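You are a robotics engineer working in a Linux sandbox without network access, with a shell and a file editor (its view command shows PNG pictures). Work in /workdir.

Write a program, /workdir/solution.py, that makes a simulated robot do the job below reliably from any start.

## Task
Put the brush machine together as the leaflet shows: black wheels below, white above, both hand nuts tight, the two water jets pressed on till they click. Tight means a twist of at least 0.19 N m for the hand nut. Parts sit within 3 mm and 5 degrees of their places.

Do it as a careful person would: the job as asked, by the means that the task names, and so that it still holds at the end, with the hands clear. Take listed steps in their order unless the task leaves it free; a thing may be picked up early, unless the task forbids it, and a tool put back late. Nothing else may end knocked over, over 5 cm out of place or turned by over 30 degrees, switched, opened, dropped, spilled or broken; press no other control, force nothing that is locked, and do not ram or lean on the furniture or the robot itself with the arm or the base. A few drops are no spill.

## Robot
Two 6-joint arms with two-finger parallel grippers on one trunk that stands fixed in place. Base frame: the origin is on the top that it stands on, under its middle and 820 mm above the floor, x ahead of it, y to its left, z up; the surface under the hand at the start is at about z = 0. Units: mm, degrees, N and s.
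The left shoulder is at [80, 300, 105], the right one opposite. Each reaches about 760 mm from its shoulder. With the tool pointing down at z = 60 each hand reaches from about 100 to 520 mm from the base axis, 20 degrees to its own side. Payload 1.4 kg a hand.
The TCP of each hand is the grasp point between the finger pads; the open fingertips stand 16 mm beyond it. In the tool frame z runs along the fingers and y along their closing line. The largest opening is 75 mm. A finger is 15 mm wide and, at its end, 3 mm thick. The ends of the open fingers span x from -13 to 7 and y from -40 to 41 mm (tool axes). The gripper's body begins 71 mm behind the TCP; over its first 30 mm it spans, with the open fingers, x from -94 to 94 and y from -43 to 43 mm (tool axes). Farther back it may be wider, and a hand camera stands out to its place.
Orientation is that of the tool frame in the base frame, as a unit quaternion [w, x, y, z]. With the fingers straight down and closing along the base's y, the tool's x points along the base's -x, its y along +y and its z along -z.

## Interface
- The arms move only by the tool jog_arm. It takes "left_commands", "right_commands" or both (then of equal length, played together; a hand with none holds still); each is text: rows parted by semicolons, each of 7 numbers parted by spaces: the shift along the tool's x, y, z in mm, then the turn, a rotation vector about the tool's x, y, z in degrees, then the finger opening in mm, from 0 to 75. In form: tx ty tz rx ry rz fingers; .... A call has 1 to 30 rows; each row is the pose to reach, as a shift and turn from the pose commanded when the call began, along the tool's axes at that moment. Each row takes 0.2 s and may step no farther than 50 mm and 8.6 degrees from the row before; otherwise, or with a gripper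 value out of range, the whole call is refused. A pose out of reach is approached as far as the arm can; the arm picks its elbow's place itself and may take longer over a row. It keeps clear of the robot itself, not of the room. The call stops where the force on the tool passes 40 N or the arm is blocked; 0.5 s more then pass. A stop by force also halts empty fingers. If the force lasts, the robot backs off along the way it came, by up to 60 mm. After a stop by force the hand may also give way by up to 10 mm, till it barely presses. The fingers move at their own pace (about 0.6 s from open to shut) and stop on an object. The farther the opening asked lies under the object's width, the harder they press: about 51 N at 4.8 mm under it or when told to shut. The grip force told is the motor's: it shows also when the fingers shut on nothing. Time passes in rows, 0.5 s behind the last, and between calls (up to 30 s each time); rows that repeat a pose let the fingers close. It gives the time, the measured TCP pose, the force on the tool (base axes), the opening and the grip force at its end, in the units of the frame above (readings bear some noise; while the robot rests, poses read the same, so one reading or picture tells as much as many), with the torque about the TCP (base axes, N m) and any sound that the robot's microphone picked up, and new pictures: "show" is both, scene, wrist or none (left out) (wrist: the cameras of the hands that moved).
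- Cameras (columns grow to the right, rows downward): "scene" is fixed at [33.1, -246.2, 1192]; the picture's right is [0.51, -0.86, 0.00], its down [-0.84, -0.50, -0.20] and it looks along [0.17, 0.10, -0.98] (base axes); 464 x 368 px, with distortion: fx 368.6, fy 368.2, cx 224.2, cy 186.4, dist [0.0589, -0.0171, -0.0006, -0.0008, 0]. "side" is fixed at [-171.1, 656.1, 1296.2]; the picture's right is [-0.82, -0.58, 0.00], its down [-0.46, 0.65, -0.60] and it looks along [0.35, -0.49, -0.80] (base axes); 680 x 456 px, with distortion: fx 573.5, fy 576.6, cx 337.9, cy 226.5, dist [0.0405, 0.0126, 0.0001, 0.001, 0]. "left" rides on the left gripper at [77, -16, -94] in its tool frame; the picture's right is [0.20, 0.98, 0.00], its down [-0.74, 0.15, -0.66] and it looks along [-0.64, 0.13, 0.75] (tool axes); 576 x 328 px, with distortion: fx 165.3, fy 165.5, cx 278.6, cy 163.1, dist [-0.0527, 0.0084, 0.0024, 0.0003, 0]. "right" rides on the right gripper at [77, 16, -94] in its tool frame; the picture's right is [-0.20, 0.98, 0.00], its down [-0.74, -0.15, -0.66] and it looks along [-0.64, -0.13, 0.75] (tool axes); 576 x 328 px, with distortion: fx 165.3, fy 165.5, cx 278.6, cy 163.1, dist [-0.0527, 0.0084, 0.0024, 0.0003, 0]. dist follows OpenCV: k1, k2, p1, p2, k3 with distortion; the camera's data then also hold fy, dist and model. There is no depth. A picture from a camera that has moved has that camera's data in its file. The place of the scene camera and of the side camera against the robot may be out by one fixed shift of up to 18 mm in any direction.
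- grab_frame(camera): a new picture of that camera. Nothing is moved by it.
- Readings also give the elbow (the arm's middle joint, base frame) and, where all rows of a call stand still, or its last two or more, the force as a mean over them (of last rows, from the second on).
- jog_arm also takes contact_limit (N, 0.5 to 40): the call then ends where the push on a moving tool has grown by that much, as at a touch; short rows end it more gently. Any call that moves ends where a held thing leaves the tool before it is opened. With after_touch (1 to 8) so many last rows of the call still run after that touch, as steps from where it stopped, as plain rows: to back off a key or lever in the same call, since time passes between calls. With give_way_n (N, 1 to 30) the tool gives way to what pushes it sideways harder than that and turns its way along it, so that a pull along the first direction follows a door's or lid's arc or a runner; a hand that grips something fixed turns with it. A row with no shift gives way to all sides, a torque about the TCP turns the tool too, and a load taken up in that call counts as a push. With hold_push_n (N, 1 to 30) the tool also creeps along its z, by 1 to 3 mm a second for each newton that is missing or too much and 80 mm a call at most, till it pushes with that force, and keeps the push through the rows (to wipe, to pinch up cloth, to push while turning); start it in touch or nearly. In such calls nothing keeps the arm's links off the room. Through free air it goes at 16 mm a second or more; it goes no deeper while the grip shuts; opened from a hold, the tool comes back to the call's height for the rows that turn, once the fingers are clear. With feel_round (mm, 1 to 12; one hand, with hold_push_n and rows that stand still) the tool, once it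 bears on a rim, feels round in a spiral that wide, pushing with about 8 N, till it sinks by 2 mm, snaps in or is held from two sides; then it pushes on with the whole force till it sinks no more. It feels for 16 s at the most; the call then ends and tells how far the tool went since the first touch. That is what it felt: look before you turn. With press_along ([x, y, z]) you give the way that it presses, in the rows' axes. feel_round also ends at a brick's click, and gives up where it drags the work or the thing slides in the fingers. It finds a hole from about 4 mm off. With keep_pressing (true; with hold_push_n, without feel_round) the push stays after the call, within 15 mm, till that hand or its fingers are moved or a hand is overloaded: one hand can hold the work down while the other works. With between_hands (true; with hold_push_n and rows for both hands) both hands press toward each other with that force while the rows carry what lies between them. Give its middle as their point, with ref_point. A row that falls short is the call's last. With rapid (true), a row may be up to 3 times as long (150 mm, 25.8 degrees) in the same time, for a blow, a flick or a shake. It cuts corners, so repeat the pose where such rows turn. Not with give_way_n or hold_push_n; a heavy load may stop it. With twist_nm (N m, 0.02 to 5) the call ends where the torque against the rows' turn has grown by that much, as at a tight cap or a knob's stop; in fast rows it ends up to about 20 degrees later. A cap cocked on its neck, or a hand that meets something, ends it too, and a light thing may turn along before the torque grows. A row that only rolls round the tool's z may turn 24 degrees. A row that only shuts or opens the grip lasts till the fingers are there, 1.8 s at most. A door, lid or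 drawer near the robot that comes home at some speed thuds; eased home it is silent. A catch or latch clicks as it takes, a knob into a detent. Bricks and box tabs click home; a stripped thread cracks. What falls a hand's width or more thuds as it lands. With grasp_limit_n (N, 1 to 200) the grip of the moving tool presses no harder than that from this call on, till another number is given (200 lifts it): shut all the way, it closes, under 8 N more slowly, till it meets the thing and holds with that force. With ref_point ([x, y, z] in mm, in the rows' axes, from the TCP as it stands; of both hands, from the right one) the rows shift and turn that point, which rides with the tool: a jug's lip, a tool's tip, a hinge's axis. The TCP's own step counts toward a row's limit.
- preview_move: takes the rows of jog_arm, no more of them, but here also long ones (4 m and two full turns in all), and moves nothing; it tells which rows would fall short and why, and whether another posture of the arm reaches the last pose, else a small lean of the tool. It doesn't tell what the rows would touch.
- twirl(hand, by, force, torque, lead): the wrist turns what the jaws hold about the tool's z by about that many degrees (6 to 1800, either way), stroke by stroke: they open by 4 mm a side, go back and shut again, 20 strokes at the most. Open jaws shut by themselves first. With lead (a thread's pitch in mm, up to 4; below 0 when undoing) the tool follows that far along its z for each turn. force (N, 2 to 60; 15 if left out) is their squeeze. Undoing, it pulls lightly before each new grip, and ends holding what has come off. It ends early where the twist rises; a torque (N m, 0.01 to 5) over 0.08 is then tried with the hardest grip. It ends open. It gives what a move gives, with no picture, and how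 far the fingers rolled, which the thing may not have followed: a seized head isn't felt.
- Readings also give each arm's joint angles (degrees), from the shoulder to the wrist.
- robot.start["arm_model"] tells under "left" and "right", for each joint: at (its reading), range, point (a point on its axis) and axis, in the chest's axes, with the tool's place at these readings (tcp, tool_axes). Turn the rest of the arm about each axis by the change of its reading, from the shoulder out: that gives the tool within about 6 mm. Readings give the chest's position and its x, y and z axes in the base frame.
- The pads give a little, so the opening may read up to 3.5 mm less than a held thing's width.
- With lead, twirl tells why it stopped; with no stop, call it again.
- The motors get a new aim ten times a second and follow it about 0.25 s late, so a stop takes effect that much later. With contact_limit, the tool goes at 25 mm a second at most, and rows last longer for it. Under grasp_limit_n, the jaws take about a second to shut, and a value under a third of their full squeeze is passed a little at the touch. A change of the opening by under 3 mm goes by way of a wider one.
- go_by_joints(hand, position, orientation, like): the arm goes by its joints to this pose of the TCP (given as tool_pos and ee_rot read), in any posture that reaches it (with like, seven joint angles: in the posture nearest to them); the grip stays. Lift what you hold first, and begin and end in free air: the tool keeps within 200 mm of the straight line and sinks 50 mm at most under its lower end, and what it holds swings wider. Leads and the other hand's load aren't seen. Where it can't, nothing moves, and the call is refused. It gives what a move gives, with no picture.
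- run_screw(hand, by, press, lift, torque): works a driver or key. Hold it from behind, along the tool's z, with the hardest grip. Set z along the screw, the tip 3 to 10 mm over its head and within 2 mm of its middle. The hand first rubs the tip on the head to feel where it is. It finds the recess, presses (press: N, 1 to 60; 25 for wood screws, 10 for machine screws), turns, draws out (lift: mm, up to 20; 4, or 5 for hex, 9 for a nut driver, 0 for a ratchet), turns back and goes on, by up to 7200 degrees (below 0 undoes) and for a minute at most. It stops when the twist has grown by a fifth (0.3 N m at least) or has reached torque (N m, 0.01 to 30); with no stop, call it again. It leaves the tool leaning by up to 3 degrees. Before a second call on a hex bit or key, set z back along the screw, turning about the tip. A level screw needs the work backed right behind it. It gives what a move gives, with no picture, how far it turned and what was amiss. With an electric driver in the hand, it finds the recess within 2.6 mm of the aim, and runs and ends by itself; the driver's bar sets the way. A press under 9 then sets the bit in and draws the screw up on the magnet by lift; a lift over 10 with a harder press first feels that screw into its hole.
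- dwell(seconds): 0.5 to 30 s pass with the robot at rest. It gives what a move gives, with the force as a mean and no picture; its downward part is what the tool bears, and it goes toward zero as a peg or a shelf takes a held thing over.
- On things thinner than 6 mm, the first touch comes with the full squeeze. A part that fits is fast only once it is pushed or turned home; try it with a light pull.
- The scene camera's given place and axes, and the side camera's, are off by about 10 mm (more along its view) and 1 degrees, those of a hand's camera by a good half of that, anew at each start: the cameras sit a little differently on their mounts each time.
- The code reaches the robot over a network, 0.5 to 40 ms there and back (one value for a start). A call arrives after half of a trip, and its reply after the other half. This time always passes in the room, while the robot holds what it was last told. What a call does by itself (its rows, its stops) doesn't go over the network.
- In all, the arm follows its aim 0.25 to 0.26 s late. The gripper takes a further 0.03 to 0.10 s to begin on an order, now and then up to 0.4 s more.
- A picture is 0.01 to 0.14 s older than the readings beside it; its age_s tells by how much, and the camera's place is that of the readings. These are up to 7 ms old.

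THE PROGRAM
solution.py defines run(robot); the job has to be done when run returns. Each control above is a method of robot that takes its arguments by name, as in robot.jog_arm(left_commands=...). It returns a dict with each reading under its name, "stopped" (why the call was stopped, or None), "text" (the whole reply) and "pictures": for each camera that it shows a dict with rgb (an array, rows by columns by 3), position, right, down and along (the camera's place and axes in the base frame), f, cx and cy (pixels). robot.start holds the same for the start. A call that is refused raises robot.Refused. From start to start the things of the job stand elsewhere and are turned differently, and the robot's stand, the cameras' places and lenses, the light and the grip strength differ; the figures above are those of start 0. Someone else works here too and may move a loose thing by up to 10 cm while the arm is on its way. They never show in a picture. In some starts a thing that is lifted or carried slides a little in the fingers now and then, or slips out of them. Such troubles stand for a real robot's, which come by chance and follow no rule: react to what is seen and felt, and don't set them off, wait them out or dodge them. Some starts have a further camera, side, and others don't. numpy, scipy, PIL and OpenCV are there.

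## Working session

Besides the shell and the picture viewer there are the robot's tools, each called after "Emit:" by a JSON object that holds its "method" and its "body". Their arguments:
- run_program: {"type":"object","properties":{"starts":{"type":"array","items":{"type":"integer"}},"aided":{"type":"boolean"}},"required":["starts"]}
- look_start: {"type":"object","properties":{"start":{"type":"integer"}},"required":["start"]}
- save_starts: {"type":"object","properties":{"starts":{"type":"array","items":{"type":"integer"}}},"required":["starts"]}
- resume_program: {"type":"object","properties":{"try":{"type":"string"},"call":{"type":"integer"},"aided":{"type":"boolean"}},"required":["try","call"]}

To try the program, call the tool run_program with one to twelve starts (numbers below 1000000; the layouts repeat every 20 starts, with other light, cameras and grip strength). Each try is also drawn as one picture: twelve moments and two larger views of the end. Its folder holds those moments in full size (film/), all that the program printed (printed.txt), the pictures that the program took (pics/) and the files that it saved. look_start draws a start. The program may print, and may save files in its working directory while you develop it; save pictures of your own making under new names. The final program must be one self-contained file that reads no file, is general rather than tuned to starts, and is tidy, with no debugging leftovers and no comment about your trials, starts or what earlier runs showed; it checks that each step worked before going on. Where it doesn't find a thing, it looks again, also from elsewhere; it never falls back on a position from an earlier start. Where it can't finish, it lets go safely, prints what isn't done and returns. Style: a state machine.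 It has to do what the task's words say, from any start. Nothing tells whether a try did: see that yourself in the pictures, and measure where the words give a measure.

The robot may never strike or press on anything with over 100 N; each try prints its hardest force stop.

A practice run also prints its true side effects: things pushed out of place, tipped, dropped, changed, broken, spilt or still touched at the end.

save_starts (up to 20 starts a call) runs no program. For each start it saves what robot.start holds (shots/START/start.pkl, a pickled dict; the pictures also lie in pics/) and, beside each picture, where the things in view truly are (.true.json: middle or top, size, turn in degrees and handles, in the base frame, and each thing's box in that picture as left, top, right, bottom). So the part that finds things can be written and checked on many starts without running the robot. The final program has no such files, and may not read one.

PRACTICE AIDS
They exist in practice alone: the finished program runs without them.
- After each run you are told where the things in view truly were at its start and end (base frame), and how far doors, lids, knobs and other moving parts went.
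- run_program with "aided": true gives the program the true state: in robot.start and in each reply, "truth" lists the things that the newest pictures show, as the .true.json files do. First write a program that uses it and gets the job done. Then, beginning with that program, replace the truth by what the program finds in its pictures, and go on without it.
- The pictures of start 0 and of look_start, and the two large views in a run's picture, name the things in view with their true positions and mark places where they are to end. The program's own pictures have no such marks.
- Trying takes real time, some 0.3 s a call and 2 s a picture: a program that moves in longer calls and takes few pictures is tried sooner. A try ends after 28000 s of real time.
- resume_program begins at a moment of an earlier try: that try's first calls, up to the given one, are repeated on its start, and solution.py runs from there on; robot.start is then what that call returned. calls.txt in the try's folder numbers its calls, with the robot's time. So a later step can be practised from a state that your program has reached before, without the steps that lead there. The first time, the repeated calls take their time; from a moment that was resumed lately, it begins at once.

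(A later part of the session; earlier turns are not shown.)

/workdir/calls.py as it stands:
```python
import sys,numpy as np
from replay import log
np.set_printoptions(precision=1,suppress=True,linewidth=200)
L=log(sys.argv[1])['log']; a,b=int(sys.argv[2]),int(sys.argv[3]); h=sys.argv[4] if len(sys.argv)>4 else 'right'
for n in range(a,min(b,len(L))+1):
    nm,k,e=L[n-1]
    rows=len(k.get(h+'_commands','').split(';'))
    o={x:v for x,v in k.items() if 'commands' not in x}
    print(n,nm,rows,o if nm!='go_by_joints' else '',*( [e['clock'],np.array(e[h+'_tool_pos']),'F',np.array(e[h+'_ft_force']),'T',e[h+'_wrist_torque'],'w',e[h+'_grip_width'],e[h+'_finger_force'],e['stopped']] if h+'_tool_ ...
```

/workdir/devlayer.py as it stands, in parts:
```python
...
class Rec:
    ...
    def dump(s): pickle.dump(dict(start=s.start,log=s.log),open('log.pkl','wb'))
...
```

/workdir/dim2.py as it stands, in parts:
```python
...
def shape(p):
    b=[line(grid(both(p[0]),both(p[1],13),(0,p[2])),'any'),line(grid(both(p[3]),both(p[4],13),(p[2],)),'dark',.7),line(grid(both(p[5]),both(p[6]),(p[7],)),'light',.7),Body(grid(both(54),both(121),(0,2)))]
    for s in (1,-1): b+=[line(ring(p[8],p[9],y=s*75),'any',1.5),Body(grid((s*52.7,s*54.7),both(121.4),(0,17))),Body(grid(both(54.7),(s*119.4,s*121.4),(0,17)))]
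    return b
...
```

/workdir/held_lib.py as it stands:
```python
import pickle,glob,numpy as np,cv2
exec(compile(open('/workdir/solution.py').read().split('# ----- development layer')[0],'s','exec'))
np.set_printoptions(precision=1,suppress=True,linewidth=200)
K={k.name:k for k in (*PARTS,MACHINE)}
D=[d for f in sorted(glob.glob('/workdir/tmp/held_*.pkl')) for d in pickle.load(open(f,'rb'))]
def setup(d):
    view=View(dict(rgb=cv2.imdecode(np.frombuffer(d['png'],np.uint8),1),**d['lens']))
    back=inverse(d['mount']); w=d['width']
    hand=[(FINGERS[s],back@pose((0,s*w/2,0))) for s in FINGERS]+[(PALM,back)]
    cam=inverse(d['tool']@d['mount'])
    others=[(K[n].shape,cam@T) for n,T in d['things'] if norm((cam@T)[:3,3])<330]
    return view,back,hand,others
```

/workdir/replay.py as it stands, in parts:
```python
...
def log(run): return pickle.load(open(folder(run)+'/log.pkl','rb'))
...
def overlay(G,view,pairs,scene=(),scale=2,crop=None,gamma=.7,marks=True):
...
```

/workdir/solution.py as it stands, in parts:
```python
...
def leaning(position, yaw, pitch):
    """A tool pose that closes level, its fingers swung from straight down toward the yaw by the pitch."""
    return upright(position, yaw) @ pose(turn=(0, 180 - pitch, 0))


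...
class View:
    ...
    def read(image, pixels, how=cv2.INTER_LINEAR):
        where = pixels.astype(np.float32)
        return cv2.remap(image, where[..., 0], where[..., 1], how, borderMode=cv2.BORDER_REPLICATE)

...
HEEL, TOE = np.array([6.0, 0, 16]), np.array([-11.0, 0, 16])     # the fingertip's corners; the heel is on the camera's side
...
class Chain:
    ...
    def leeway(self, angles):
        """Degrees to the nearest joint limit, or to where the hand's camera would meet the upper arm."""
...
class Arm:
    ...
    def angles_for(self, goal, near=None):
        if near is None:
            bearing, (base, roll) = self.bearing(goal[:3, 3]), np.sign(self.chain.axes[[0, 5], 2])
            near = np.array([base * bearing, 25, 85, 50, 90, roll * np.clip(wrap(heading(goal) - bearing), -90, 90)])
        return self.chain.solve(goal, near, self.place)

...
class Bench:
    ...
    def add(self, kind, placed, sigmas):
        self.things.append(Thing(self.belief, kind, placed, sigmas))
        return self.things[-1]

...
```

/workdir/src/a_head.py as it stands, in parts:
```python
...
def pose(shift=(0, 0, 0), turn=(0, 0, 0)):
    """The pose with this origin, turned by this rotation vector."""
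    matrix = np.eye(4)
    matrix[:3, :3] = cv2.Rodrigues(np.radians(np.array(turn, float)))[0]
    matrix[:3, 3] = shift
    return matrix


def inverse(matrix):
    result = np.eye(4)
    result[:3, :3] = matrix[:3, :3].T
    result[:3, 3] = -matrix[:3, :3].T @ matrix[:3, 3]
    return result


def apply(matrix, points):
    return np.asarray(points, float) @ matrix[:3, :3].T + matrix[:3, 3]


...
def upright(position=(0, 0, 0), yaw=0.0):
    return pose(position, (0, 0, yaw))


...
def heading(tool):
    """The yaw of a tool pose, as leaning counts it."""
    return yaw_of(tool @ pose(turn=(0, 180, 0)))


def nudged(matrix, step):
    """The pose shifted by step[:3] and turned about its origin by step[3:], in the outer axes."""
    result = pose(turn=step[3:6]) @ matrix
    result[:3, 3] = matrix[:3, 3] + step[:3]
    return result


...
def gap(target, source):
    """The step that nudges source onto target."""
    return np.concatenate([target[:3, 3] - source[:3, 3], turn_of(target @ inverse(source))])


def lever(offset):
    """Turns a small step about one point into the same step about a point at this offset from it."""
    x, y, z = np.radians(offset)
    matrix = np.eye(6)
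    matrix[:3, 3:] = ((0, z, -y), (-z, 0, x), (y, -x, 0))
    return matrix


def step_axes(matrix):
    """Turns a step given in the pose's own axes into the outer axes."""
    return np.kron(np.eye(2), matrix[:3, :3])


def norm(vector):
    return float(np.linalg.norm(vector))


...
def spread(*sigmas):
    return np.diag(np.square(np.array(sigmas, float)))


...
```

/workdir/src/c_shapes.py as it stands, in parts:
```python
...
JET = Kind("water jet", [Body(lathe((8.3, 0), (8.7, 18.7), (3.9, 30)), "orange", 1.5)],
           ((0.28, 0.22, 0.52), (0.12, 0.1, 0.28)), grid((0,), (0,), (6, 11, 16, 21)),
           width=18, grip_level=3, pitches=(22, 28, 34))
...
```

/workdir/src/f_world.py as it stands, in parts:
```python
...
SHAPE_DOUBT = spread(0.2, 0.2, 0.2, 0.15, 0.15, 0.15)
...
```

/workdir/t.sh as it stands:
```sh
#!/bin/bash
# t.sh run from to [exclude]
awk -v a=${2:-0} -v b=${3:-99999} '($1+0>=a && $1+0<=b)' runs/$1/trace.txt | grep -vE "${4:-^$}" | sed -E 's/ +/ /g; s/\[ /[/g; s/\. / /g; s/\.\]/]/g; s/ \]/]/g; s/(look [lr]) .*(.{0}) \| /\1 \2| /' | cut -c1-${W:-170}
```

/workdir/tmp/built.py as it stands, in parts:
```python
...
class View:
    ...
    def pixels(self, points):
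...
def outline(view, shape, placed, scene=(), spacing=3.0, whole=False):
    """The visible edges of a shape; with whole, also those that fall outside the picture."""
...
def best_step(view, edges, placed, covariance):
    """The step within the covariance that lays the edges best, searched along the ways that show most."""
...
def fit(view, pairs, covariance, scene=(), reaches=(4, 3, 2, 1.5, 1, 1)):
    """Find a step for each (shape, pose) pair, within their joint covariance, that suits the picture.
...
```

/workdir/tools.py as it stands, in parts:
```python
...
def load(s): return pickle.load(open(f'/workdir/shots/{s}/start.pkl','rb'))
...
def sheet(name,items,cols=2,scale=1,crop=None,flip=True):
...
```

```bash
cd /workdir && W=190 ./t.sh 009_start1 130 160 | head -50; grep "^9_1 \|^9_4 " tmp/held1.txt | head -60
```

```text
131 267 settle [-1.4 -0.2 -3.6 0.2 0.5 -0.1] droop [0.1 1.2 0 -0.6 1.7 -0.7]
133 270 fingers 67.0 F[-0.9 0.1 0.5] w67.4
135 273 > choose
135 273 plan splpan left direct False at [428.9 64.6 0] head -90 pitch 14 q [35 39 75 58 80 -56]
135 273 > pick
138 283 settle [-1.3 0.2 -2.4 0.3 0.5 -0.1] droop [0.4 -2.2 1.1 0.9 1.6 -1.1]
139 283 look l | splpan[3.1 9.9 -0.7] y1.0 macbas[6.3 9.1 -0.5] y0.6
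142 286 look l | macbas[6.3 9.1 -0.5] y0.6
145 298 settle [0.8 -0.6 1.1 -0.1 -0.1 -0.2] droop [0.6 -4.8 1 1.3 2.4 -0.5]
146 299 fingers 0 F[-4.1 3.3 -0.2] w50.2
147 299 look l | splpan[3.9 11.2 -0.4] y1.2 macbas[6.3 9.1 -0.5] y0.6
148 302 > set_down
150 303 retrace MOVED splpan
150 303 look l | splpan[3.6 11.4 -0.4] y1.0 t3.8/4 macbas[6.3 9.1 -0.5] y0.6
151 308 settle [0.9 -0.2 0.5 -0.2 -0.1 0.1] droop [0.4 -5.5 1.1 0.4 2.1 -0.2]
153 311 fingers 67.0 F[1.1 0 0.6] w67.4
155 314 > choose
155 314 plan splpan left direct False at [431 64.6 0] head -90 pitch 14 q [35 40 74 59 80 -56]
155 314 > pick
158 324 settle [-0.7 0.2 -2.6 0.3 0.3 -0.1] droop [0.5 -3 3 -0.5 2.1 -0.7]
159 324 look l | splpan[3.7 9.4 -2.3] y0.9 macbas[6.2 9.2 -0.5] y0.6
9_1 64 * splash pa 0.77 0.62 n730/725 [ 0.  -0.1  0. ] [-0.9  0.8 -4.1] 
9_1 68   splash pa 0.74 0.67 n722/720 [ 0.2  1.9 -2. ] [-0.2  2.7 -2.7] 
9_1 85 * splash pa 0.75 0.76 n731/733 [ 0.  -0.1  0. ] [ 0.  -0.1  0. ] 
9_1 88   splash pa 0.75 0.75 n732/734 [ 0.2 -0.1  0.2] [ 0.2 -0.2  0.3] 
9_1 105 * splash pa 0.74 0.74 n726/725 [-0.  -0.1  0. ] [-0.  -0.1  0. ] 
9_1 108   splash pa 0.76 0.75 n726/729 [ 0.3 -0.3  0.2] [ 0.3 -0.3  0.2] 
9_1 126 * splash pa 0.76 0.75 n730/731 [ 0.3 -0.4  0.4] [ 0.4 -0.4  0.5] 
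9_1 129   splash pa 0.75 0.74 n732/734 [ 0.3 -0.4  0.4] [ 0.4 -0.4  0.6] 
9_1 147 * splash pa 0.75 0.76 n735/734 [ 0.1 -0.1  0.1] [ 0.1 -0.1  0.1] 
9_1 150   splash pa 0.29 0.63 n725/721 [-1.7  0.5  1.4] [ 0.5  5.8 -4.4] <<<
9_1 167 * splash pa 0.66 0.64 n733/734 [ 0.1 -0.2  0. ] [ 0.1 -0.2 -0. ] 
9_1 170   splash pa 0.64 0.62 n733/732 [ 0.4 -0.3 -0.1] [ 0.4 -0.4 -0.2] 
9_4 63 * splash pa 0.82 0.82 n606/607 [0.  0.1 0.1] [0.  0.1 0.1] 
9_4 66   splash pa 0.78 0.79 n642/640 [ 0.  -0.3 -0.5] [ 0.  -0.5 -0.7] 
9_4 84 * splash pa 0.78 0.78 n516/514 [ 0.  -0.1 -0. ] [ 0.  -0.1  0. ] 
9_4 88   splash pa 0.90 0.91 n592/593 [-0.2 -0.2 -0.3] [-0.2 -0.3 -0.4] 
9_4 91   splash pa 0.91 0.91 n592/591 [-0.2 -0.2 -0.3] [-0.2 -0.3 -0.3] 
9_4 105   splash pa 0.81 0.72 n509/508 [-0.  -0.6  0.2] [ 0.3 -1.   0.2] 
9_4 106   splash pa 0.76 0.72 n510/510 [ 0.  -0.6  0.2] [ 0.3 -1.   0.2] 
9_4 123 * sole brus 0.93 0.93 n67/67 [-0.   0.1  0. ] [-0.   0.2  0.1] 
9_4 127   sole brus 0.87 0.87 n67/68 [ 0.3  0.  -0.1] [ 0.5 -0.2 -0. ] 
9_4 130   sole brus 0.90 0.87 n67/68 [ 0.2  0.  -0.1] [ 0.4 -0.1  0. ] 
9_4 132   sole brus 0.72 0.73 n43/43 [ 0.1  0.1 -0. ] [0.2 0.2 0.3] 
9_4 147 * water jet 0.45 0.46 n39/28 [-0.3 -0.3  0. ] [-5.2  7.   2.4] 
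9_4 150   water jet 0.48 0.63 n39/48 [-0.  -0.1  0. ] [ 2.2 -3.7 -0.6] <<<
9_4 153   water jet 0.51 0.55 n39/48 [-0.  -0.1  0. ] [ 2.4 -3.8  0.1] 
9_4 156   water jet 0.49 0.54 n39/52 [ 0.  0. -0.] [ 9.6  7.  -1.3] 
9_4 159   water jet 0.61 0.63 n40/49 [ 0.1  0.  -0. ] [ 2.3 -3.4 -0.3] 
9_4 210 * water jet 0.63 0.63 n51/51 [-0.1 -0.1  0. ] [-0.1 -0.2 -0.6] 
9_4 213   water jet 0.46 0.54 n51/42 [ 0.2  0.2 -0. ] [-4.1  8.   1.3] 
9_4 215   water jet 0.50 0.57 n51/45 [ 0.1  0.1 -0. ] [-1.5  3.8  2.3] 
9_4 217   water jet 0.50 0.54 n51/46 [ 0.1  0.1 -0. ] [-1.   2.7  1.4] 
9_4 220   water jet 0.40 0.55 n51/43 [ 0.2  0.2 -0. ] [-2.2  5.2  1.1] <<<
9_4 223   water jet 0.53 0.54 n51/46 [ 0.1  0.1 -0. ] [-1.2  2.8  1.2] 
9_4 227   water jet 0.60 0.54 n51/48 [ 0.2  0.2 -0. ] [-0.8  2.3  0.4] 
9_4 232   water jet 0.59 0.54 n51/46 [ 0.2  0.2 -0. ] [-1.1  3.   0.9] 
9_4 237   water jet 0.64 0.59 n51/49 [ 0.3  0.2 -0. ] [-0.2  1.2 -0.1] 
9_4 242   water jet 0.59 0.54 n51/45 [ 0.2  0.2 -0. ] [-1.   2.7  0. ] 
9_4 247   water jet 0.60 0.51 n51/46 [ 0.2  0.2 -0. ] [-0.4  1.6  0.6] 
9_4 250   water jet 0.34 0.35 n51/31 [ 0.2  0.1 -0. ] [-4.4  8.   0.9] 
9_4 257   water jet 0.29 0.38 n51/30 [ 0.2  0.1 -0. ] [-4.1  7.4  0.9] 
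9_4 262   water jet 0.74 0.81 n51/49 [ 0.3  0.3 -0. ] [-0.2  1.6  1.8] 
9_4 282 * water jet 0.88 0.88 n49/49 [ 0.   0.1 -0. ] [-0.6  1.  -0.9] 
9_4 285   water jet 0.65 0.67 n49/46 [ 0.   0.1 -0. ] [0.  0.  0.1] 
9_4 288   water jet 0.65 0.70 n49/46 [ 0.1  0.1 -0. ] [-0.1  0.6 -0.3] 
9_4 290   water jet 0.74 0.74 n49/49 [0. 0. 0.] [0.2 0.1 1.7] 
```

```bash
cd /workdir && cat > held2.py <<'E'
from held_lib import *
from replay import overlay
from tools import sheet
import sys
G=globals(); it=[]
for d in D:
    if '%s:%d'%(d['run'][2:].replace('start',''),d['n']) in sys.argv[1].split(','):
        view,back,hand,others=setup(d); k=K[d['kind']]; placed=back@d['ref']
        c=view.pixels(apply(placed,(0,0,k.height/2))); r=int(sys.argv[2]) if len(sys.argv)>2 else 45
        for m in (False,True): it.append((d['n'],overlay(G,view,[(k.shape,placed)],hand+others,scale=int(180/r),crop=(c[0]-r,c[1]-r,c[0]+r,c[1]+r),marks=m)))
sheet('v.png',it,4)
E
timeout 300 python3 held2.py 9_4:147,9_4:150,9_4:213,9_4:220,9_9:169,9_4:288
```

```text
(no output)
```

View /workdir/tmp/v.png

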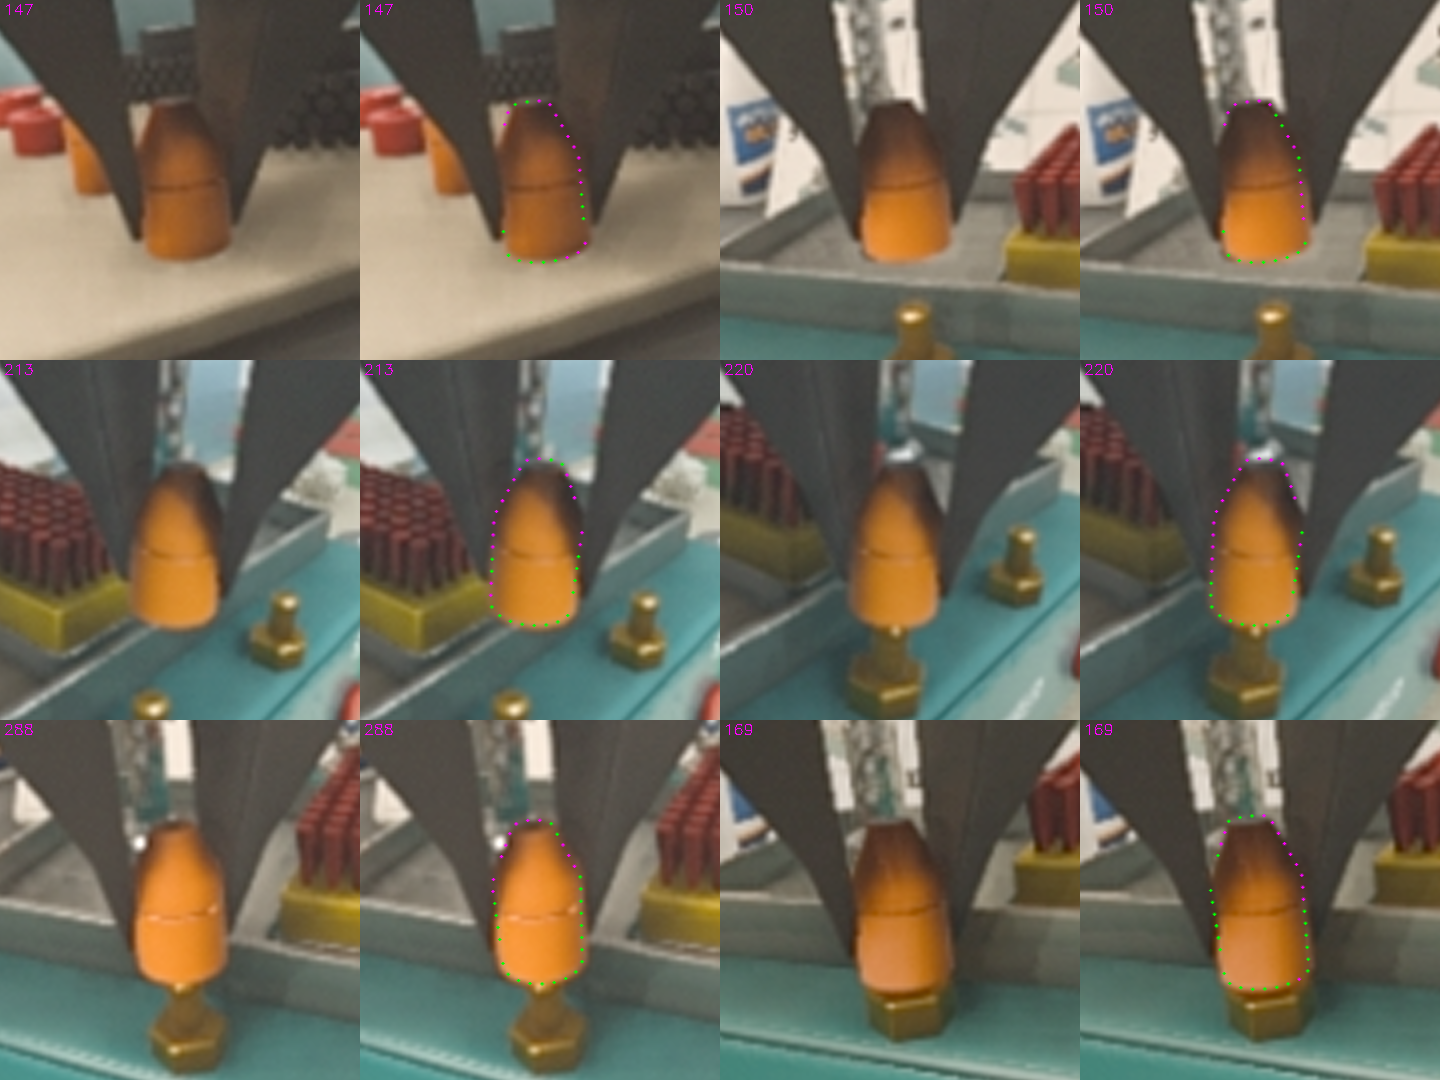

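```bash
cd /workdir && cat > slides.py <<'E'
import sys,numpy as np,glob
from replay import log
from scipy.spatial.transform import Rotation as R
np.set_printoptions(precision=1,suppress=True,linewidth=200)
# for each grip: the held part's true centre in (read) tool axes over time
for run in sys.argv[1:]:
    L=log(run)['log']; held={}; last={}
    for n,(nm,k,e) in enumerate(L,1):
        for h in ('left','right'):
            if h+'_tool_pos' in e: last[h]=e
            if h not in last: continue
            r=last[h]; w,x,y,z=r[h+'_ee_rot']; Rm=R.from_quat([x,y,z,w]).as_matrix(); p=np.array(r[h+'_tool_pos'])
            if r[h+'_finger_force']<20:
                if h in held:
                    name,rows=held.pop(h)
                    if len(rows)>1: print(run[2:],h[0],name[:12],' | '.join('%d %s t%s'%(a,np.round(b).astype(int),c) for a,b,c in rows[:4]))
                continue
            if nm=='grab_frame' and e.get('truth'):
                t=min(e['truth'],key=lambda t:np.linalg.norm(np.array(t['centre'])-p)-(70 if 'guard' in t['name'] and r[h+'_grip_width']<10 else 0)) if h not in held else min([t for t in e['truth'] if t['name']==held[h][0]] or [None],key=lambda t:t and np.linalg.norm(np.array(t['centre'])-p))
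                if t: held.setdefault(h,(t['name'],[]))[1].append((n,Rm.T@(np.array(t['centre'])-p),t['tilt']))
E
timeout 500 python3 slides.py 009_start1 008_start1 | cut -c1-170
```

```text
9_start1 l splash pan 64 [ 5 -1 10] t0 | 68 [ 9 -1 14] t5
9_start1 l splash pan 85 [ 7 -2 11] t0 | 88 [ 7 -3 14] t2
9_start1 l splash pan 105 [ 6 -2 12] t0 | 108 [ 5 -3 14] t2
9_start1 l splash pan 126 [ 7 -2 11] t0 | 129 [ 8 -2 13] t2
9_start1 l splash pan 147 [ 8 -2 11] t0 | 150 [ 8 -3 18] t4
9_start1 l splash pan 167 [ 8 -1 11] t0 | 170 [ 9 -1 12] t2
9_start1 l splash pan 188 [ 6 -2 11] t0 | 191 [ 9 -1 13] t2
9_start1 l splash pan 208 [ 7 -2 12] t0 | 211 [ 6 -3 18] t3
9_start1 l splash pan 227 [ 7 -1 12] t0 | 230 [ 6 -3 14] t2
9_start1 l splash pan 248 [ 8 -2 11] t0 | 251 [ 7 -3 14] t1
9_start1 l splash pan 269 [ 6 -1 12] t0 | 272 [ 6 -3 13] t1
8_start1 l black brush  62 [11 -2 23] t0 | 65 [16 -2 22] t0 | 68 [16 -3 23] t0 | 71 [16 -2 24] t0
8_start1 l spacer ring 100 [-1  0 14] t0 | 103 [10 -2 14] t0 | 106 [10 -3 15] t0 | 109 [ 9 -1 14] t0
8_start1 r white brush  151 [ 6  0 17] t0 | 155 [10 11 16] t3 | 158 [10 11 16] t1 | 160 [10 12 15] t1
8_start1 r clamp disc 196 [ 1 -2  8] t1 | 200 [5 9 7] t1 | 203 [ 5 10  7] t1 | 207 [5 9 7] t0
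```

```bash
cd /workdir && cat > held3.py <<'E'
from held_lib import *
import sys,collections
rng=np.random.default_rng(int(sys.argv[1]))
if len(sys.argv)>2: JET.shape[:]=eval(sys.argv[2])
rows=[]
for d in D:
    if d['kind']=='splash guard' or d['run']=='009_start1' or (d['kind']=='splash pan' and d['n']%3) or (d['run']=='009_start4' and 225<d['n']<270): continue
    if len(sys.argv)>2 and d['kind']!='water jet': continue
    view,back,hand,others=setup(d); k=K[d['kind']]; scene=hand+others
    level=back@inverse(d['tool'])@upright(d['tool'][:3,3],heading(d['tool']))   # in the camera
    true=back@d['ref']
    for slide in [np.zeros(6)]+[np.array([rng.normal(0,1),0,-rng.uniform(2,7),0,rng.normal(0,3.5),0]) for _ in range(1+2*(len(sys.argv)>2))]:
        placed=level@inverse(pose(slide[:3],slide[3:]))@inverse(level)@true
        A=lever(placed[:3,3]-level[:3,3])@step_axes(level)
        exp=A@spread(.6,.3,.6,.3,.6,.3)@A.T+SHAPE_DOUBT; wide=exp+A@spread(1.2,.1,4,.1,4,.1)@A.T
        e=outline(view,k.shape,placed,scene,4); st=best_step(view,e,placed,wide)
        a=fit(view,[(k.shape,placed)],exp,scene); b=fit(view,[(k.shape,nudged(placed,st))],wide,scene)
        err=lambda s:(step_axes(level).T@gap(nudged(placed,s),true))[[0,2,4]]
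        rows.append((d['kind'],slide.any(),a.support[0],b.support[0],*err(a.steps),*err(st+b.steps),d['run'],d['n']))
pickle.dump(rows,open('tmp/h3_%s.pkl'%sys.argv[1],'wb'))
for kind in sorted({r[0] for r in rows}):
  for slid in (0,1):
    R=np.array([r[2:10] for r in rows if r[0]==kind and r[1]==slid]); s=''
    for thr in (-1,.06,.12,.2,9):
        take=(R[:,1]>R[:,0]+thr)&((R[:,1]>.45)|(thr<0)); E=np.abs(np.where(take[:,None],R[:,5:8],R[:,2:5]))
        s+=' |%3d%% %s'%(100*take.mean(),np.percentile(E,90,axis=0))
    print('%-10s'%kind[:10],slid,'%.2f %.2f'%(np.median(R[:,0]),np.median(R[:,1])),s)
E
(timeout 560 python3 held3.py 0 > tmp/a.txt & timeout 560 python3 held3.py 1 "[Body(lathe((8.3, 0), (8.7, 18.7)), 'orange', 1.5),Body(lathe((8.7, 18.7), (3.9, 30)), 'any', 1)]" > tmp/b.txt; wait); cat tmp/a.txt tmp/b.txt
```

```text
black whee 0 0.78 0.77  |100% [0.5 0.5 1.4] |  0% [0.2 0.3 0.1] |  0% [0.2 0.3 0.1] |  0% [0.2 0.3 0.1] |  0% [0.2 0.3 0.1]
black whee 1 0.39 0.75  |100% [1.9 1.7 5.7] | 92% [1.9 1.7 5.7] | 84% [2.2 1.7 5.7] | 69% [2.2 3.  5.6] |  0% [2.9 6.5 4.6]
clamp disc 0 0.80 0.81  |100% [0.3 0.3 0.6] |  5% [0.1 0.2 0.2] |  0% [0.1 0.2 0.1] |  0% [0.1 0.2 0.1] |  0% [0.1 0.2 0.1]
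clamp disc 1 0.31 0.83  |100% [1.6 0.6 1. ] |100% [1.6 0.6 1. ] |100% [1.6 0.6 1. ] |100% [1.6 0.6 1. ] |  0% [2.  7.2 6.4]
hand nut   0 0.91 0.93  |100% [0.2 0.3 1. ] |  8% [0.2 0.2 0. ] |  0% [0.1 0.2 0. ] |  0% [0.1 0.2 0. ] |  0% [0.1 0.2 0. ]
hand nut   1 0.26 0.94  |100% [1.6 1.  2.4] |100% [1.6 1.  2.4] | 95% [1.7 1.  2.4] | 95% [1.7 1.  2.4] |  0% [1.9 6.  3.9]
sole brush 0 0.87 0.87  |100% [0.8 0.1 0.5] |  0% [0.4 0.1 0.1] |  0% [0.4 0.1 0.1] |  0% [0.4 0.1 0.1] |  0% [0.4 0.1 0.1]
sole brush 1 0.23 0.85  |100% [1.3 0.3 0.7] |100% [1.3 0.3 0.7] | 92% [1.3 0.4 1.2] | 92% [1.3 0.4 1.2] |  0% [3.6 6.2 5.3]
spacer rin 0 0.88 0.93  |100% [0.7 0.7 2.9] | 11% [0.6 0.6 2.4] |  0% [0.1 0.2 0.1] |  0% [0.1 0.2 0.1] |  0% [0.1 0.2 0.1]
spacer rin 1 0.25 0.94  |100% [2.  1.6 7.8] | 97% [2.  1.6 7.8] | 94% [2.  1.7 7.8] | 94% [2.  1.7 7.8] |  0% [1.5 6.4 4.1]
splash pan 0 0.68 0.67  |100% [0.5 0.7 0.7] |  0% [0.2 0.3 0.2] |  0% [0.2 0.3 0.2] |  0% [0.2 0.3 0.2] |  0% [0.2 0.3 0.2]
splash pan 1 0.43 0.68  |100% [0.9 0.7 0.7] | 71% [0.9 1.7 1.3] | 61% [0.9 1.9 1.3] | 61% [0.9 1.9 1.3] |  0% [3.2 5.4 5. ]
water jet  0 0.54 0.58  |100% [0.5 0.8 0.9] | 10% [0.2 0.4 0.1] |  3% [0.1 0.3 0. ] |  0% [0.1 0.3 0. ] |  0% [0.1 0.3 0. ]
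water jet  1 0.37 0.56  |100% [2.2 1.1 4.5] | 89% [2.2 1.6 4.5] | 82% [2.2 2.8 4.2] | 62% [2.4 4.5 4.2] |  0% [2.4 6.3 5. ]
white whee 0 0.69 0.73  |100% [1.5 0.4 1.4] | 27% [1.2 0.3 0.9] | 13% [0.6 0.3 0.2] |  0% [0.5 0.2 0.1] |  0% [0.5 0.2 0.1]
white whee 1 0.46 0.71  |100% [1.9 1.1 2.4] | 96% [1.9 1.1 2.4] | 86% [1.9 3.7 2.7] | 75% [1.8 3.8 3. ] |  0% [3.9 7.  6.1]
water jet  0 0.71 0.72  |100% [0.7 0.7 0.8] | 20% [0.6 0.6 0.4] |  3% [0.2 0.3 0. ] |  0% [0.1 0.3 0. ] |  0% [0.1 0.3 0. ]
water jet  1 0.43 0.74  |100% [1.8 0.9 4.9] | 98% [1.8 0.9 4.9] | 91% [1.8 1.3 5. ] | 77% [2.  3.1 5.2] |  0% [2.1 6.3 5.2]
```

```bash
cd /workdir && python3 calls.py 009_start9 864 877 right guard | cut -c1-220; python3 - <<'E'
from replay import log
L=log('009_start9')
print(L['start']['arm_model']['right']['range'])
for n in (866,869,871,872,873,874,876,880,899,902,984): print(n,L['log'][n-1][2].get('right_joint angles'),L['log'][n-1][2].get('right_wrist_torque'))
E
W=170 ./t.sh 009_start10 786 800; W=170 ./t.sh 008_start7 53 70
```

```text
864 go_by_joints 1  1889.2 [ 326.6 -266.4  255.4] F [-0.3  0.3 -0.4] T [0.01, 0.0, -0.06] w 55.0 0.1 None ('splash g', [519.0, -467.0, 70.0], -90.0, 0)
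865 jog_arm 29 {} 1895.8 [ 513.  -546.2  182.7] F [-9.7  1.9 -2.9] T [-0.07, -0.1, -0.02] w 33.8 0.0 None ('splash g', [519.0, -467.0, 70.0], -90.0, 0)
866 jog_arm 18 {} 1900.0 [ 514.5 -546.1  174.8] F [-3.7  0.9 -1.8] T [0.04, -0.01, -0.02] w 33.8 0.0 None ('splash g', [519.0, -467.0, 70.0], -90.0, 0)
867 grab_frame 1 {'camera': 'right'} ('splash g', [519.0, -467.0, 70.0], -90.0, 0)
868 jog_arm 5 {} 1901.6 [ 516.6 -545.6  160.5] F [-10.1   0.7  -3.3] T [0.07, -0.09, 0.04] w 33.8 0.0 None ('splash g', [519.0, -467.0, 70.0], -90.0, 0)
869 jog_arm 5 {} 1903.2 [ 515.5 -546.   145.3] F [-7.9 -1.2  0.2] T [0.25, -0.08, 0.04] w 33.8 0.0 None ('splash g', [519.0, -467.0, 70.0], -90.0, 0)
870 grab_frame 1 {'camera': 'right'} ('splash g', [519.0, -467.0, 70.0], -90.0, 0)
871 jog_arm 17 {} 1907.2 [ 520.3 -546.   147.6] F [ 0.  -0.8  1.3] T [0.14, -0.03, 0.03] w 33.8 0.0 None ('splash g', [521.0, -467.0, 70.0], -90.0, 2)
872 jog_arm 17 {} 1911.2 [ 518.1 -546.2  147.2] F [-2.1  0.5  1.3] T [0.29, 0.01, 0.03] w 33.8 0.1 None ('splash g', [520.0, -467.0, 70.0], -90.0, 1)
873 jog_arm 17 {} 1915.1 [ 516.7 -547.4  146.8] F [-2.   0.9  1.2] T [0.29, 0.02, 0.01] w 33.8 0.0 None ('splash g', [519.0, -467.0, 70.0], -90.0, 0)
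874 jog_arm 2 {} 1916.2 [ 516.6 -547.5  146.9] F [-1.9  0.3  3.3] T [0.14, 0.05, -0.04] w 5.7 49.9 None ('splash g', [519.0, -467.0, 70.0], -90.0, 0)
875 grab_frame 1 {'camera': 'right'} ('splash g', [519.0, -467.0, 70.0], -90.0, 0)
876 jog_arm 8 {} 1918.6 [ 501.9 -550.2  175.9] F [9.5 0.9 1.6] T [-0.16, 0.01, -0.04] w 5.7 49.8 None ('splash g', [512.0, -467.0, 96.0], -90.0, 6)
877 jog_arm 30 {} 1928.7 [ 361.6 -335.2  310.9] F [ 3.8 -1.5  5.2] T [-0.11, 0.22, 0.0] w 5.7 50.7 None ('splash g', [447.0, -321.0, 358.0], -161.0, 72)
[[-148.0, 173.0], [-88.0, 118.0], [0.0, 0.0], [2.0, 175.0], [-88.0, 88.0], [2.0, 178.0], [-118.0, 118.0]]
866 [-13.3, 36.6, 0.0, 61.8, 62.6, 127.9, -106.7] [0.04, -0.01, -0.02]
869 [-12.9, 40.8, 0.0, 61.1, 64.2, 129.2, -106.5] [0.25, -0.08, 0.04]
871 [-12.7, 41.3, 0.0, 60.2, 63.6, 129.7, -106.4] [0.14, -0.03, 0.03]
872 [-12.8, 41.0, 0.0, 60.7, 63.7, 129.9, -106.5] [0.29, 0.01, 0.03]
873 [-12.9, 41.0, 0.0, 60.7, 64.0, 129.9, -106.5] [0.29, 0.02, 0.01]
874 [-12.9, 41.0, 0.0, 60.7, 64.1, 129.9, -106.7] [0.14, 0.05, -0.04]
876 [-14.0, 33.2, 0.0, 67.4, 59.5, 128.1, -107.1] [-0.16, 0.01, -0.04]
880 [15.1, 10.1, 0.0, 77.2, 70.8, 57.4, 108.3] [0.19, 0.08, 0.1]
899 [15.1, 9.0, 0.0, 79.0, 69.5, 58.5, 107.9] [0.12, 0.06, 0.03]
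902 [14.8, 10.1, 0.0, 79.2, 69.2, 58.1, 107.8] [0.05, 0.08, -0.09]
984 [13.8, 17.2, 0.0, 80.2, 70.9, 55.7, 106.8] [-0.22, 0.05, -0.16]
786 1696 look r | macbas[3.5 -3.5 -0.3] y-0.1
786 1696 > choose
786 1696 plan splgua right direct True at [522.6 -469.9 11.9] head 90 pitch 37 q [-14 48 51 73 125 -110]
786 1696 > pick
791 1716 settle [-0.3 -0.7 3.5 -0.1 -0.4 -0.1] droop [0.4 -6.2 5.8 -3.9 0.7 -1.2]
792 1716 look r | splgua[3.9 -4.2 -0.6] y-0.1 macbas[3.6 -3.5 -0.3] y-0.1
795 1720 look r | macbas[3.6 -3.5 -0.3] y-0.1
798 1732 settle [-0.3 -0.5 4.2 -0.4 -0.5 0.1] droop [0 -6.8 2.2 -3.5 2 -1.6]
799 1733 fingers 0 F[-5.7 0.5 -0.3] w5.3
800 1733 look r | splgua[4.7 -3.7 -0.8] y0.4 t0.1/1 macbas[3.6 -3.5 -0.3] y-0.1
53 92 > choose
53 92 plan splgua right direct True at [503.9 -472.4 11.9] head 89 pitch 37 q [-14 41 60 64 125 -112]
53 92 > pick
56 105 settle [-0.7 0.8 2.2 0.1 -0.1 -0] droop [0.4 -1.2 -2.1 3.2 -0.7 0.3]
57 105 look r | splgua[-15.5 -4.6 -0.6] y-0.9 macbas[-10.1 -2.8 -0.4] y-0.9
60 108 look r | macbas[-10.1 -2.8 -0.4] y-0.9
63 121 settle [0.1 -0.3 3.1 -0.2 -0.4 0.1] droop [0.5 -6.8 -0.4 -2.1 1.6 -0.7]
64 122 fingers 0 F[-0.5 0.8 2.5] w5.5
65 122 retrace MOVED splgua
65 122 look r | splgua[-15.3 -3.9 4.6] y-1.3 t1.8/0 macbas[-10.2 -2.8 -0.4] y-0.9
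66 124 > bring
```

```bash
cd /workdir && cat > g3.py <<'E'
from tools import load
exec(compile(open('/workdir/solution.py').read().split('# ----- development layer')[0],'s','exec'))
np.set_printoptions(precision=0,suppress=True,linewidth=200)
class R: start=load(1)
b=Bench(R); a=b.right
for pitch in (-28,-31,-34,-37,-40):
  for off in (-85,):
    print('pitch',pitch)
    for name,base,yaws in (('pick',(519,-466,12),(90,)),('seat',(428,-166,82),(-90,))):
      for h in ((0,45) if name=='pick' else (0,25,50,65)):
        s=''
        for lean in (0,3,6,9):
            T=pose(np.add(base,(0,0,h)),(0,-lean,0))@upright(yaw=yaws[0])@leaning((off,0,103),0,pitch)@pose(-TOE)
            q=a.angles_for(T); s+=' | %5.1f %s'%(a.chain.leeway(q),q)
        print(name,h,s)
E
timeout 200 python3 g3.py
```

```text
pitch -28
pick 0  |   7.3 [ -16.   51.   40.   81.  117. -108.] |   9.5 [ -17.   44.   52.   72.  116. -108.] |   9.2 [ -17.   39.   61.   65.  115. -109.] |   9.0 [ -17.   35.   69.   59.  114. -109.]
pick 45  | -90.0 None |   0.8 [ -16.   50.   32.   87.  116. -108.] |   9.3 [ -17.   42.   46.   78.  115. -109.] |   9.0 [ -17.   36.   56.   70.  114. -109.]
seat 0  |   7.5 [ 15.  24.  67.  80.  63. 107.] |  10.4 [ 16.  20.  73.  75.  64. 108.] |  10.0 [ 16.  16.  79.  71.  64. 108.] |   9.6 [ 17.  13.  84.  66.  65. 108.]
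seat 25  |   0.7 [ 15.  26.  59.  87.  63. 107.] |   6.1 [ 16.  22.  65.  82.  64. 108.] |  10.0 [ 16.  18.  72.  77.  64. 108.] |   9.6 [ 17.  14.  77.  72.  65. 108.]
seat 50  |  -7.2 [ 15.  30.  47.  95.  63. 107.] |  -1.1 [ 16.  24.  56.  89.  64. 108.] |   4.4 [ 16.  20.  63.  84.  64. 108.] |   9.5 [ 17.  15.  69.  78.  65. 108.]
seat 65  | -13.2 [ 15.  33.  38. 101.  63. 107.] |  -6.1 [ 16.  27.  48.  94.  64. 108.] |  -0.0 [ 16.  22.  57.  88.  64. 108.] |   5.4 [ 17.  17.  64.  83.  65. 108.]
pitch -31
pick 0  |  10.3 [ -15.   49.   45.   77.  120. -108.] |  10.0 [ -16.   43.   55.   69.  119. -108.] |   9.7 [ -16.   39.   64.   63.  118. -108.] |   9.5 [ -17.   34.   71.   57.  117. -108.]
pick 45  | -90.0 None |   5.2 [ -16.   47.   38.   83.  119. -108.] |   9.8 [ -16.   40.   50.   74.  118. -108.] |   9.5 [ -16.   35.   59.   67.  118. -108.]
seat 0  |   9.8 [ 14.  24.  70.  78.  60. 106.] |  11.1 [ 15.  20.  76.  73.  60. 107.] |  10.8 [ 15.  16.  81.  69.  61. 107.] |  10.4 [ 16.  12.  87.  64.  62. 108.]
seat 25  |   3.3 [ 14.  25.  62.  85.  60. 106.] |   8.4 [ 15.  21.  68.  80.  60. 107.] |  10.8 [ 15.  17.  74.  75.  61. 107.] |  10.4 [ 16.  13.  80.  70.  62. 108.]
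seat 50  |  -4.2 [ 14.  28.  52.  92.  60. 106.] |   1.6 [ 15.  23.  59.  86.  60. 107.] |   6.8 [ 15.  19.  66.  81.  61. 107.] |  10.5 [ 16.  14.  72.  76.  62. 108.]
seat 65  |  -9.5 [ 14.  31.  44.  97.  60. 106.] |  -3.1 [ 15.  25.  53.  91.  60. 107.] |   2.6 [ 15.  20.  60.  85.  61. 107.] |   7.8 [ 16.  16.  67.  80.  62. 108.]
pitch -34
pick 0  |  10.7 [ -14.   48.   49.   74.  123. -107.] |  10.4 [ -15.   42.   58.   67.  122. -108.] |  10.2 [ -15.   38.   66.   60.  121. -108.] |  10.0 [ -16.   34.   73.   54.  121. -108.]
pick 45  |  -1.8 [ -14.   54.   27.   90.  123. -107.] |   9.0 [ -15.   45.   43.   79.  122. -108.] |  10.2 [ -15.   39.   54.   71.  122. -108.] |  10.0 [ -16.   34.   62.   65.  121. -108.]
seat 0  |  12.1 [ 13.  23.  73.  76.  57. 106.] |  11.8 [ 14.  19.  78.  71.  57. 106.] |  11.5 [ 14.  15.  84.  66.  58. 107.] |  11.2 [ 15.  12.  89.  62.  59. 107.]
seat 25  |   5.7 [ 13.  24.  65.  82.  57. 106.] |  10.7 [ 14.  20.  71.  77.  57. 106.] |  11.5 [ 14.  16.  77.  72.  58. 106.] |  11.2 [ 15.  12.  82.  68.  59. 107.]
seat 50  |  -1.3 [ 13.  26.  56.  89.  57. 106.] |   4.1 [ 14.  22.  63.  84.  57. 106.] |   9.2 [ 14.  18.  69.  79.  58. 106.] |  11.2 [ 14.  14.  75.  74.  59. 107.]
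seat 65  |  -6.2 [ 13.  29.  49.  94.  57. 106.] |  -0.3 [ 14.  24.  57.  88.  57. 106.] |   5.1 [ 14.  19.  63.  83.  58. 106.] |  10.2 [ 14.  15.  70.  78.  59. 107.]
pitch -37
pick 0  |  11.0 [ -14.   47.   53.   71.  126. -107.] |  10.7 [ -14.   42.   61.   64.  125. -107.] |  10.5 [ -14.   38.   69.   58.  125. -107.] |  10.4 [ -15.   34.   75.   52.  124. -108.]
pick 45  |   3.5 [ -14.   50.   35.   84.  126. -107.] |  10.8 [ -14.   44.   48.   76.  125. -107.] |  10.6 [ -14.   38.   57.   69.  125. -107.] |  10.4 [ -15.   34.   65.   62.  124. -108.]
seat 0  |  12.8 [ 12.  22.  75.  74.  54. 105.] |  12.5 [ 13.  18.  81.  69.  54. 106.] |  12.1 [ 13.  15.  86.  64.  55. 106.] |  11.9 [ 13.  11.  91.  60.  56. 106.]
seat 25  |   8.1 [ 12.  23.  68.  80.  54. 105.] |  12.5 [ 13.  19.  74.  75.  54. 106.] |  12.2 [ 13.  15.  79.  70.  55. 106.] |  11.9 [ 13.  12.  84.  66.  56. 106.]
seat 50  |   1.3 [ 12.  25.  59.  87.  54. 105.] |   6.5 [ 13.  21.  66.  81.  54. 106.] |  11.5 [ 13.  17.  72.  77.  55. 106.] |  11.9 [ 13.  13.  77.  72.  56. 106.]
seat 65  |  -3.2 [ 12.  27.  53.  91.  54. 105.] |   2.4 [ 13.  22.  60.  86.  54. 105.] |   7.5 [ 13.  18.  67.  80.  55. 106.] |  11.9 [ 13.  14.  72.  76.  56. 106.]
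pitch -40
pick 0  |  11.2 [ -13.   46.   56.   68.  129. -107.] |  11.0 [ -13.   41.   64.   61.  128. -107.] |  10.8 [ -14.   37.   71.   55.  128. -107.] |  10.7 [ -14.   34.   77.   50.  127. -107.]
pick 45  |   7.7 [ -13.   48.   41.   80.  129. -107.] |  11.0 [ -13.   42.   52.   72.  128. -107.] |  10.8 [ -14.   38.   60.   66.  128. -107.] |  10.7 [ -14.   33.   67.   60.  127. -107.]
seat 0  |  13.3 [ 11.  21.  78.  71.  51. 105.] |  13.0 [ 12.  18.  83.  67.  51. 105.] |  12.7 [ 12.  14.  88.  62.  52. 105.] |  12.5 [ 12.  11.  92.  58.  53. 106.]
seat 25  |  10.5 [ 11.  22.  71.  78.  51. 105.] |  13.0 [ 12.  19.  76.  73.  51. 105.] |  12.8 [ 12.  15.  82.  68.  52. 105.] |  12.5 [ 12.  12.  86.  64.  53. 105.]
seat 50  |   3.9 [ 11.  24.  63.  84.  51. 105.] |   8.9 [ 12.  20.  69.  79.  51. 105.] |  12.8 [ 12.  16.  74.  74.  52. 105.] |  12.5 [ 12.  12.  80.  70.  53. 105.]
seat 65  |  -0.4 [ 11.  25.  57.  88.  51. 105.] |   4.9 [ 12.  21.  64.  83.  51. 105.] |   9.9 [ 12.  17.  69.  78.  52. 105.] |  12.5 [ 12.  13.  75.  73.  53. 105.]
```

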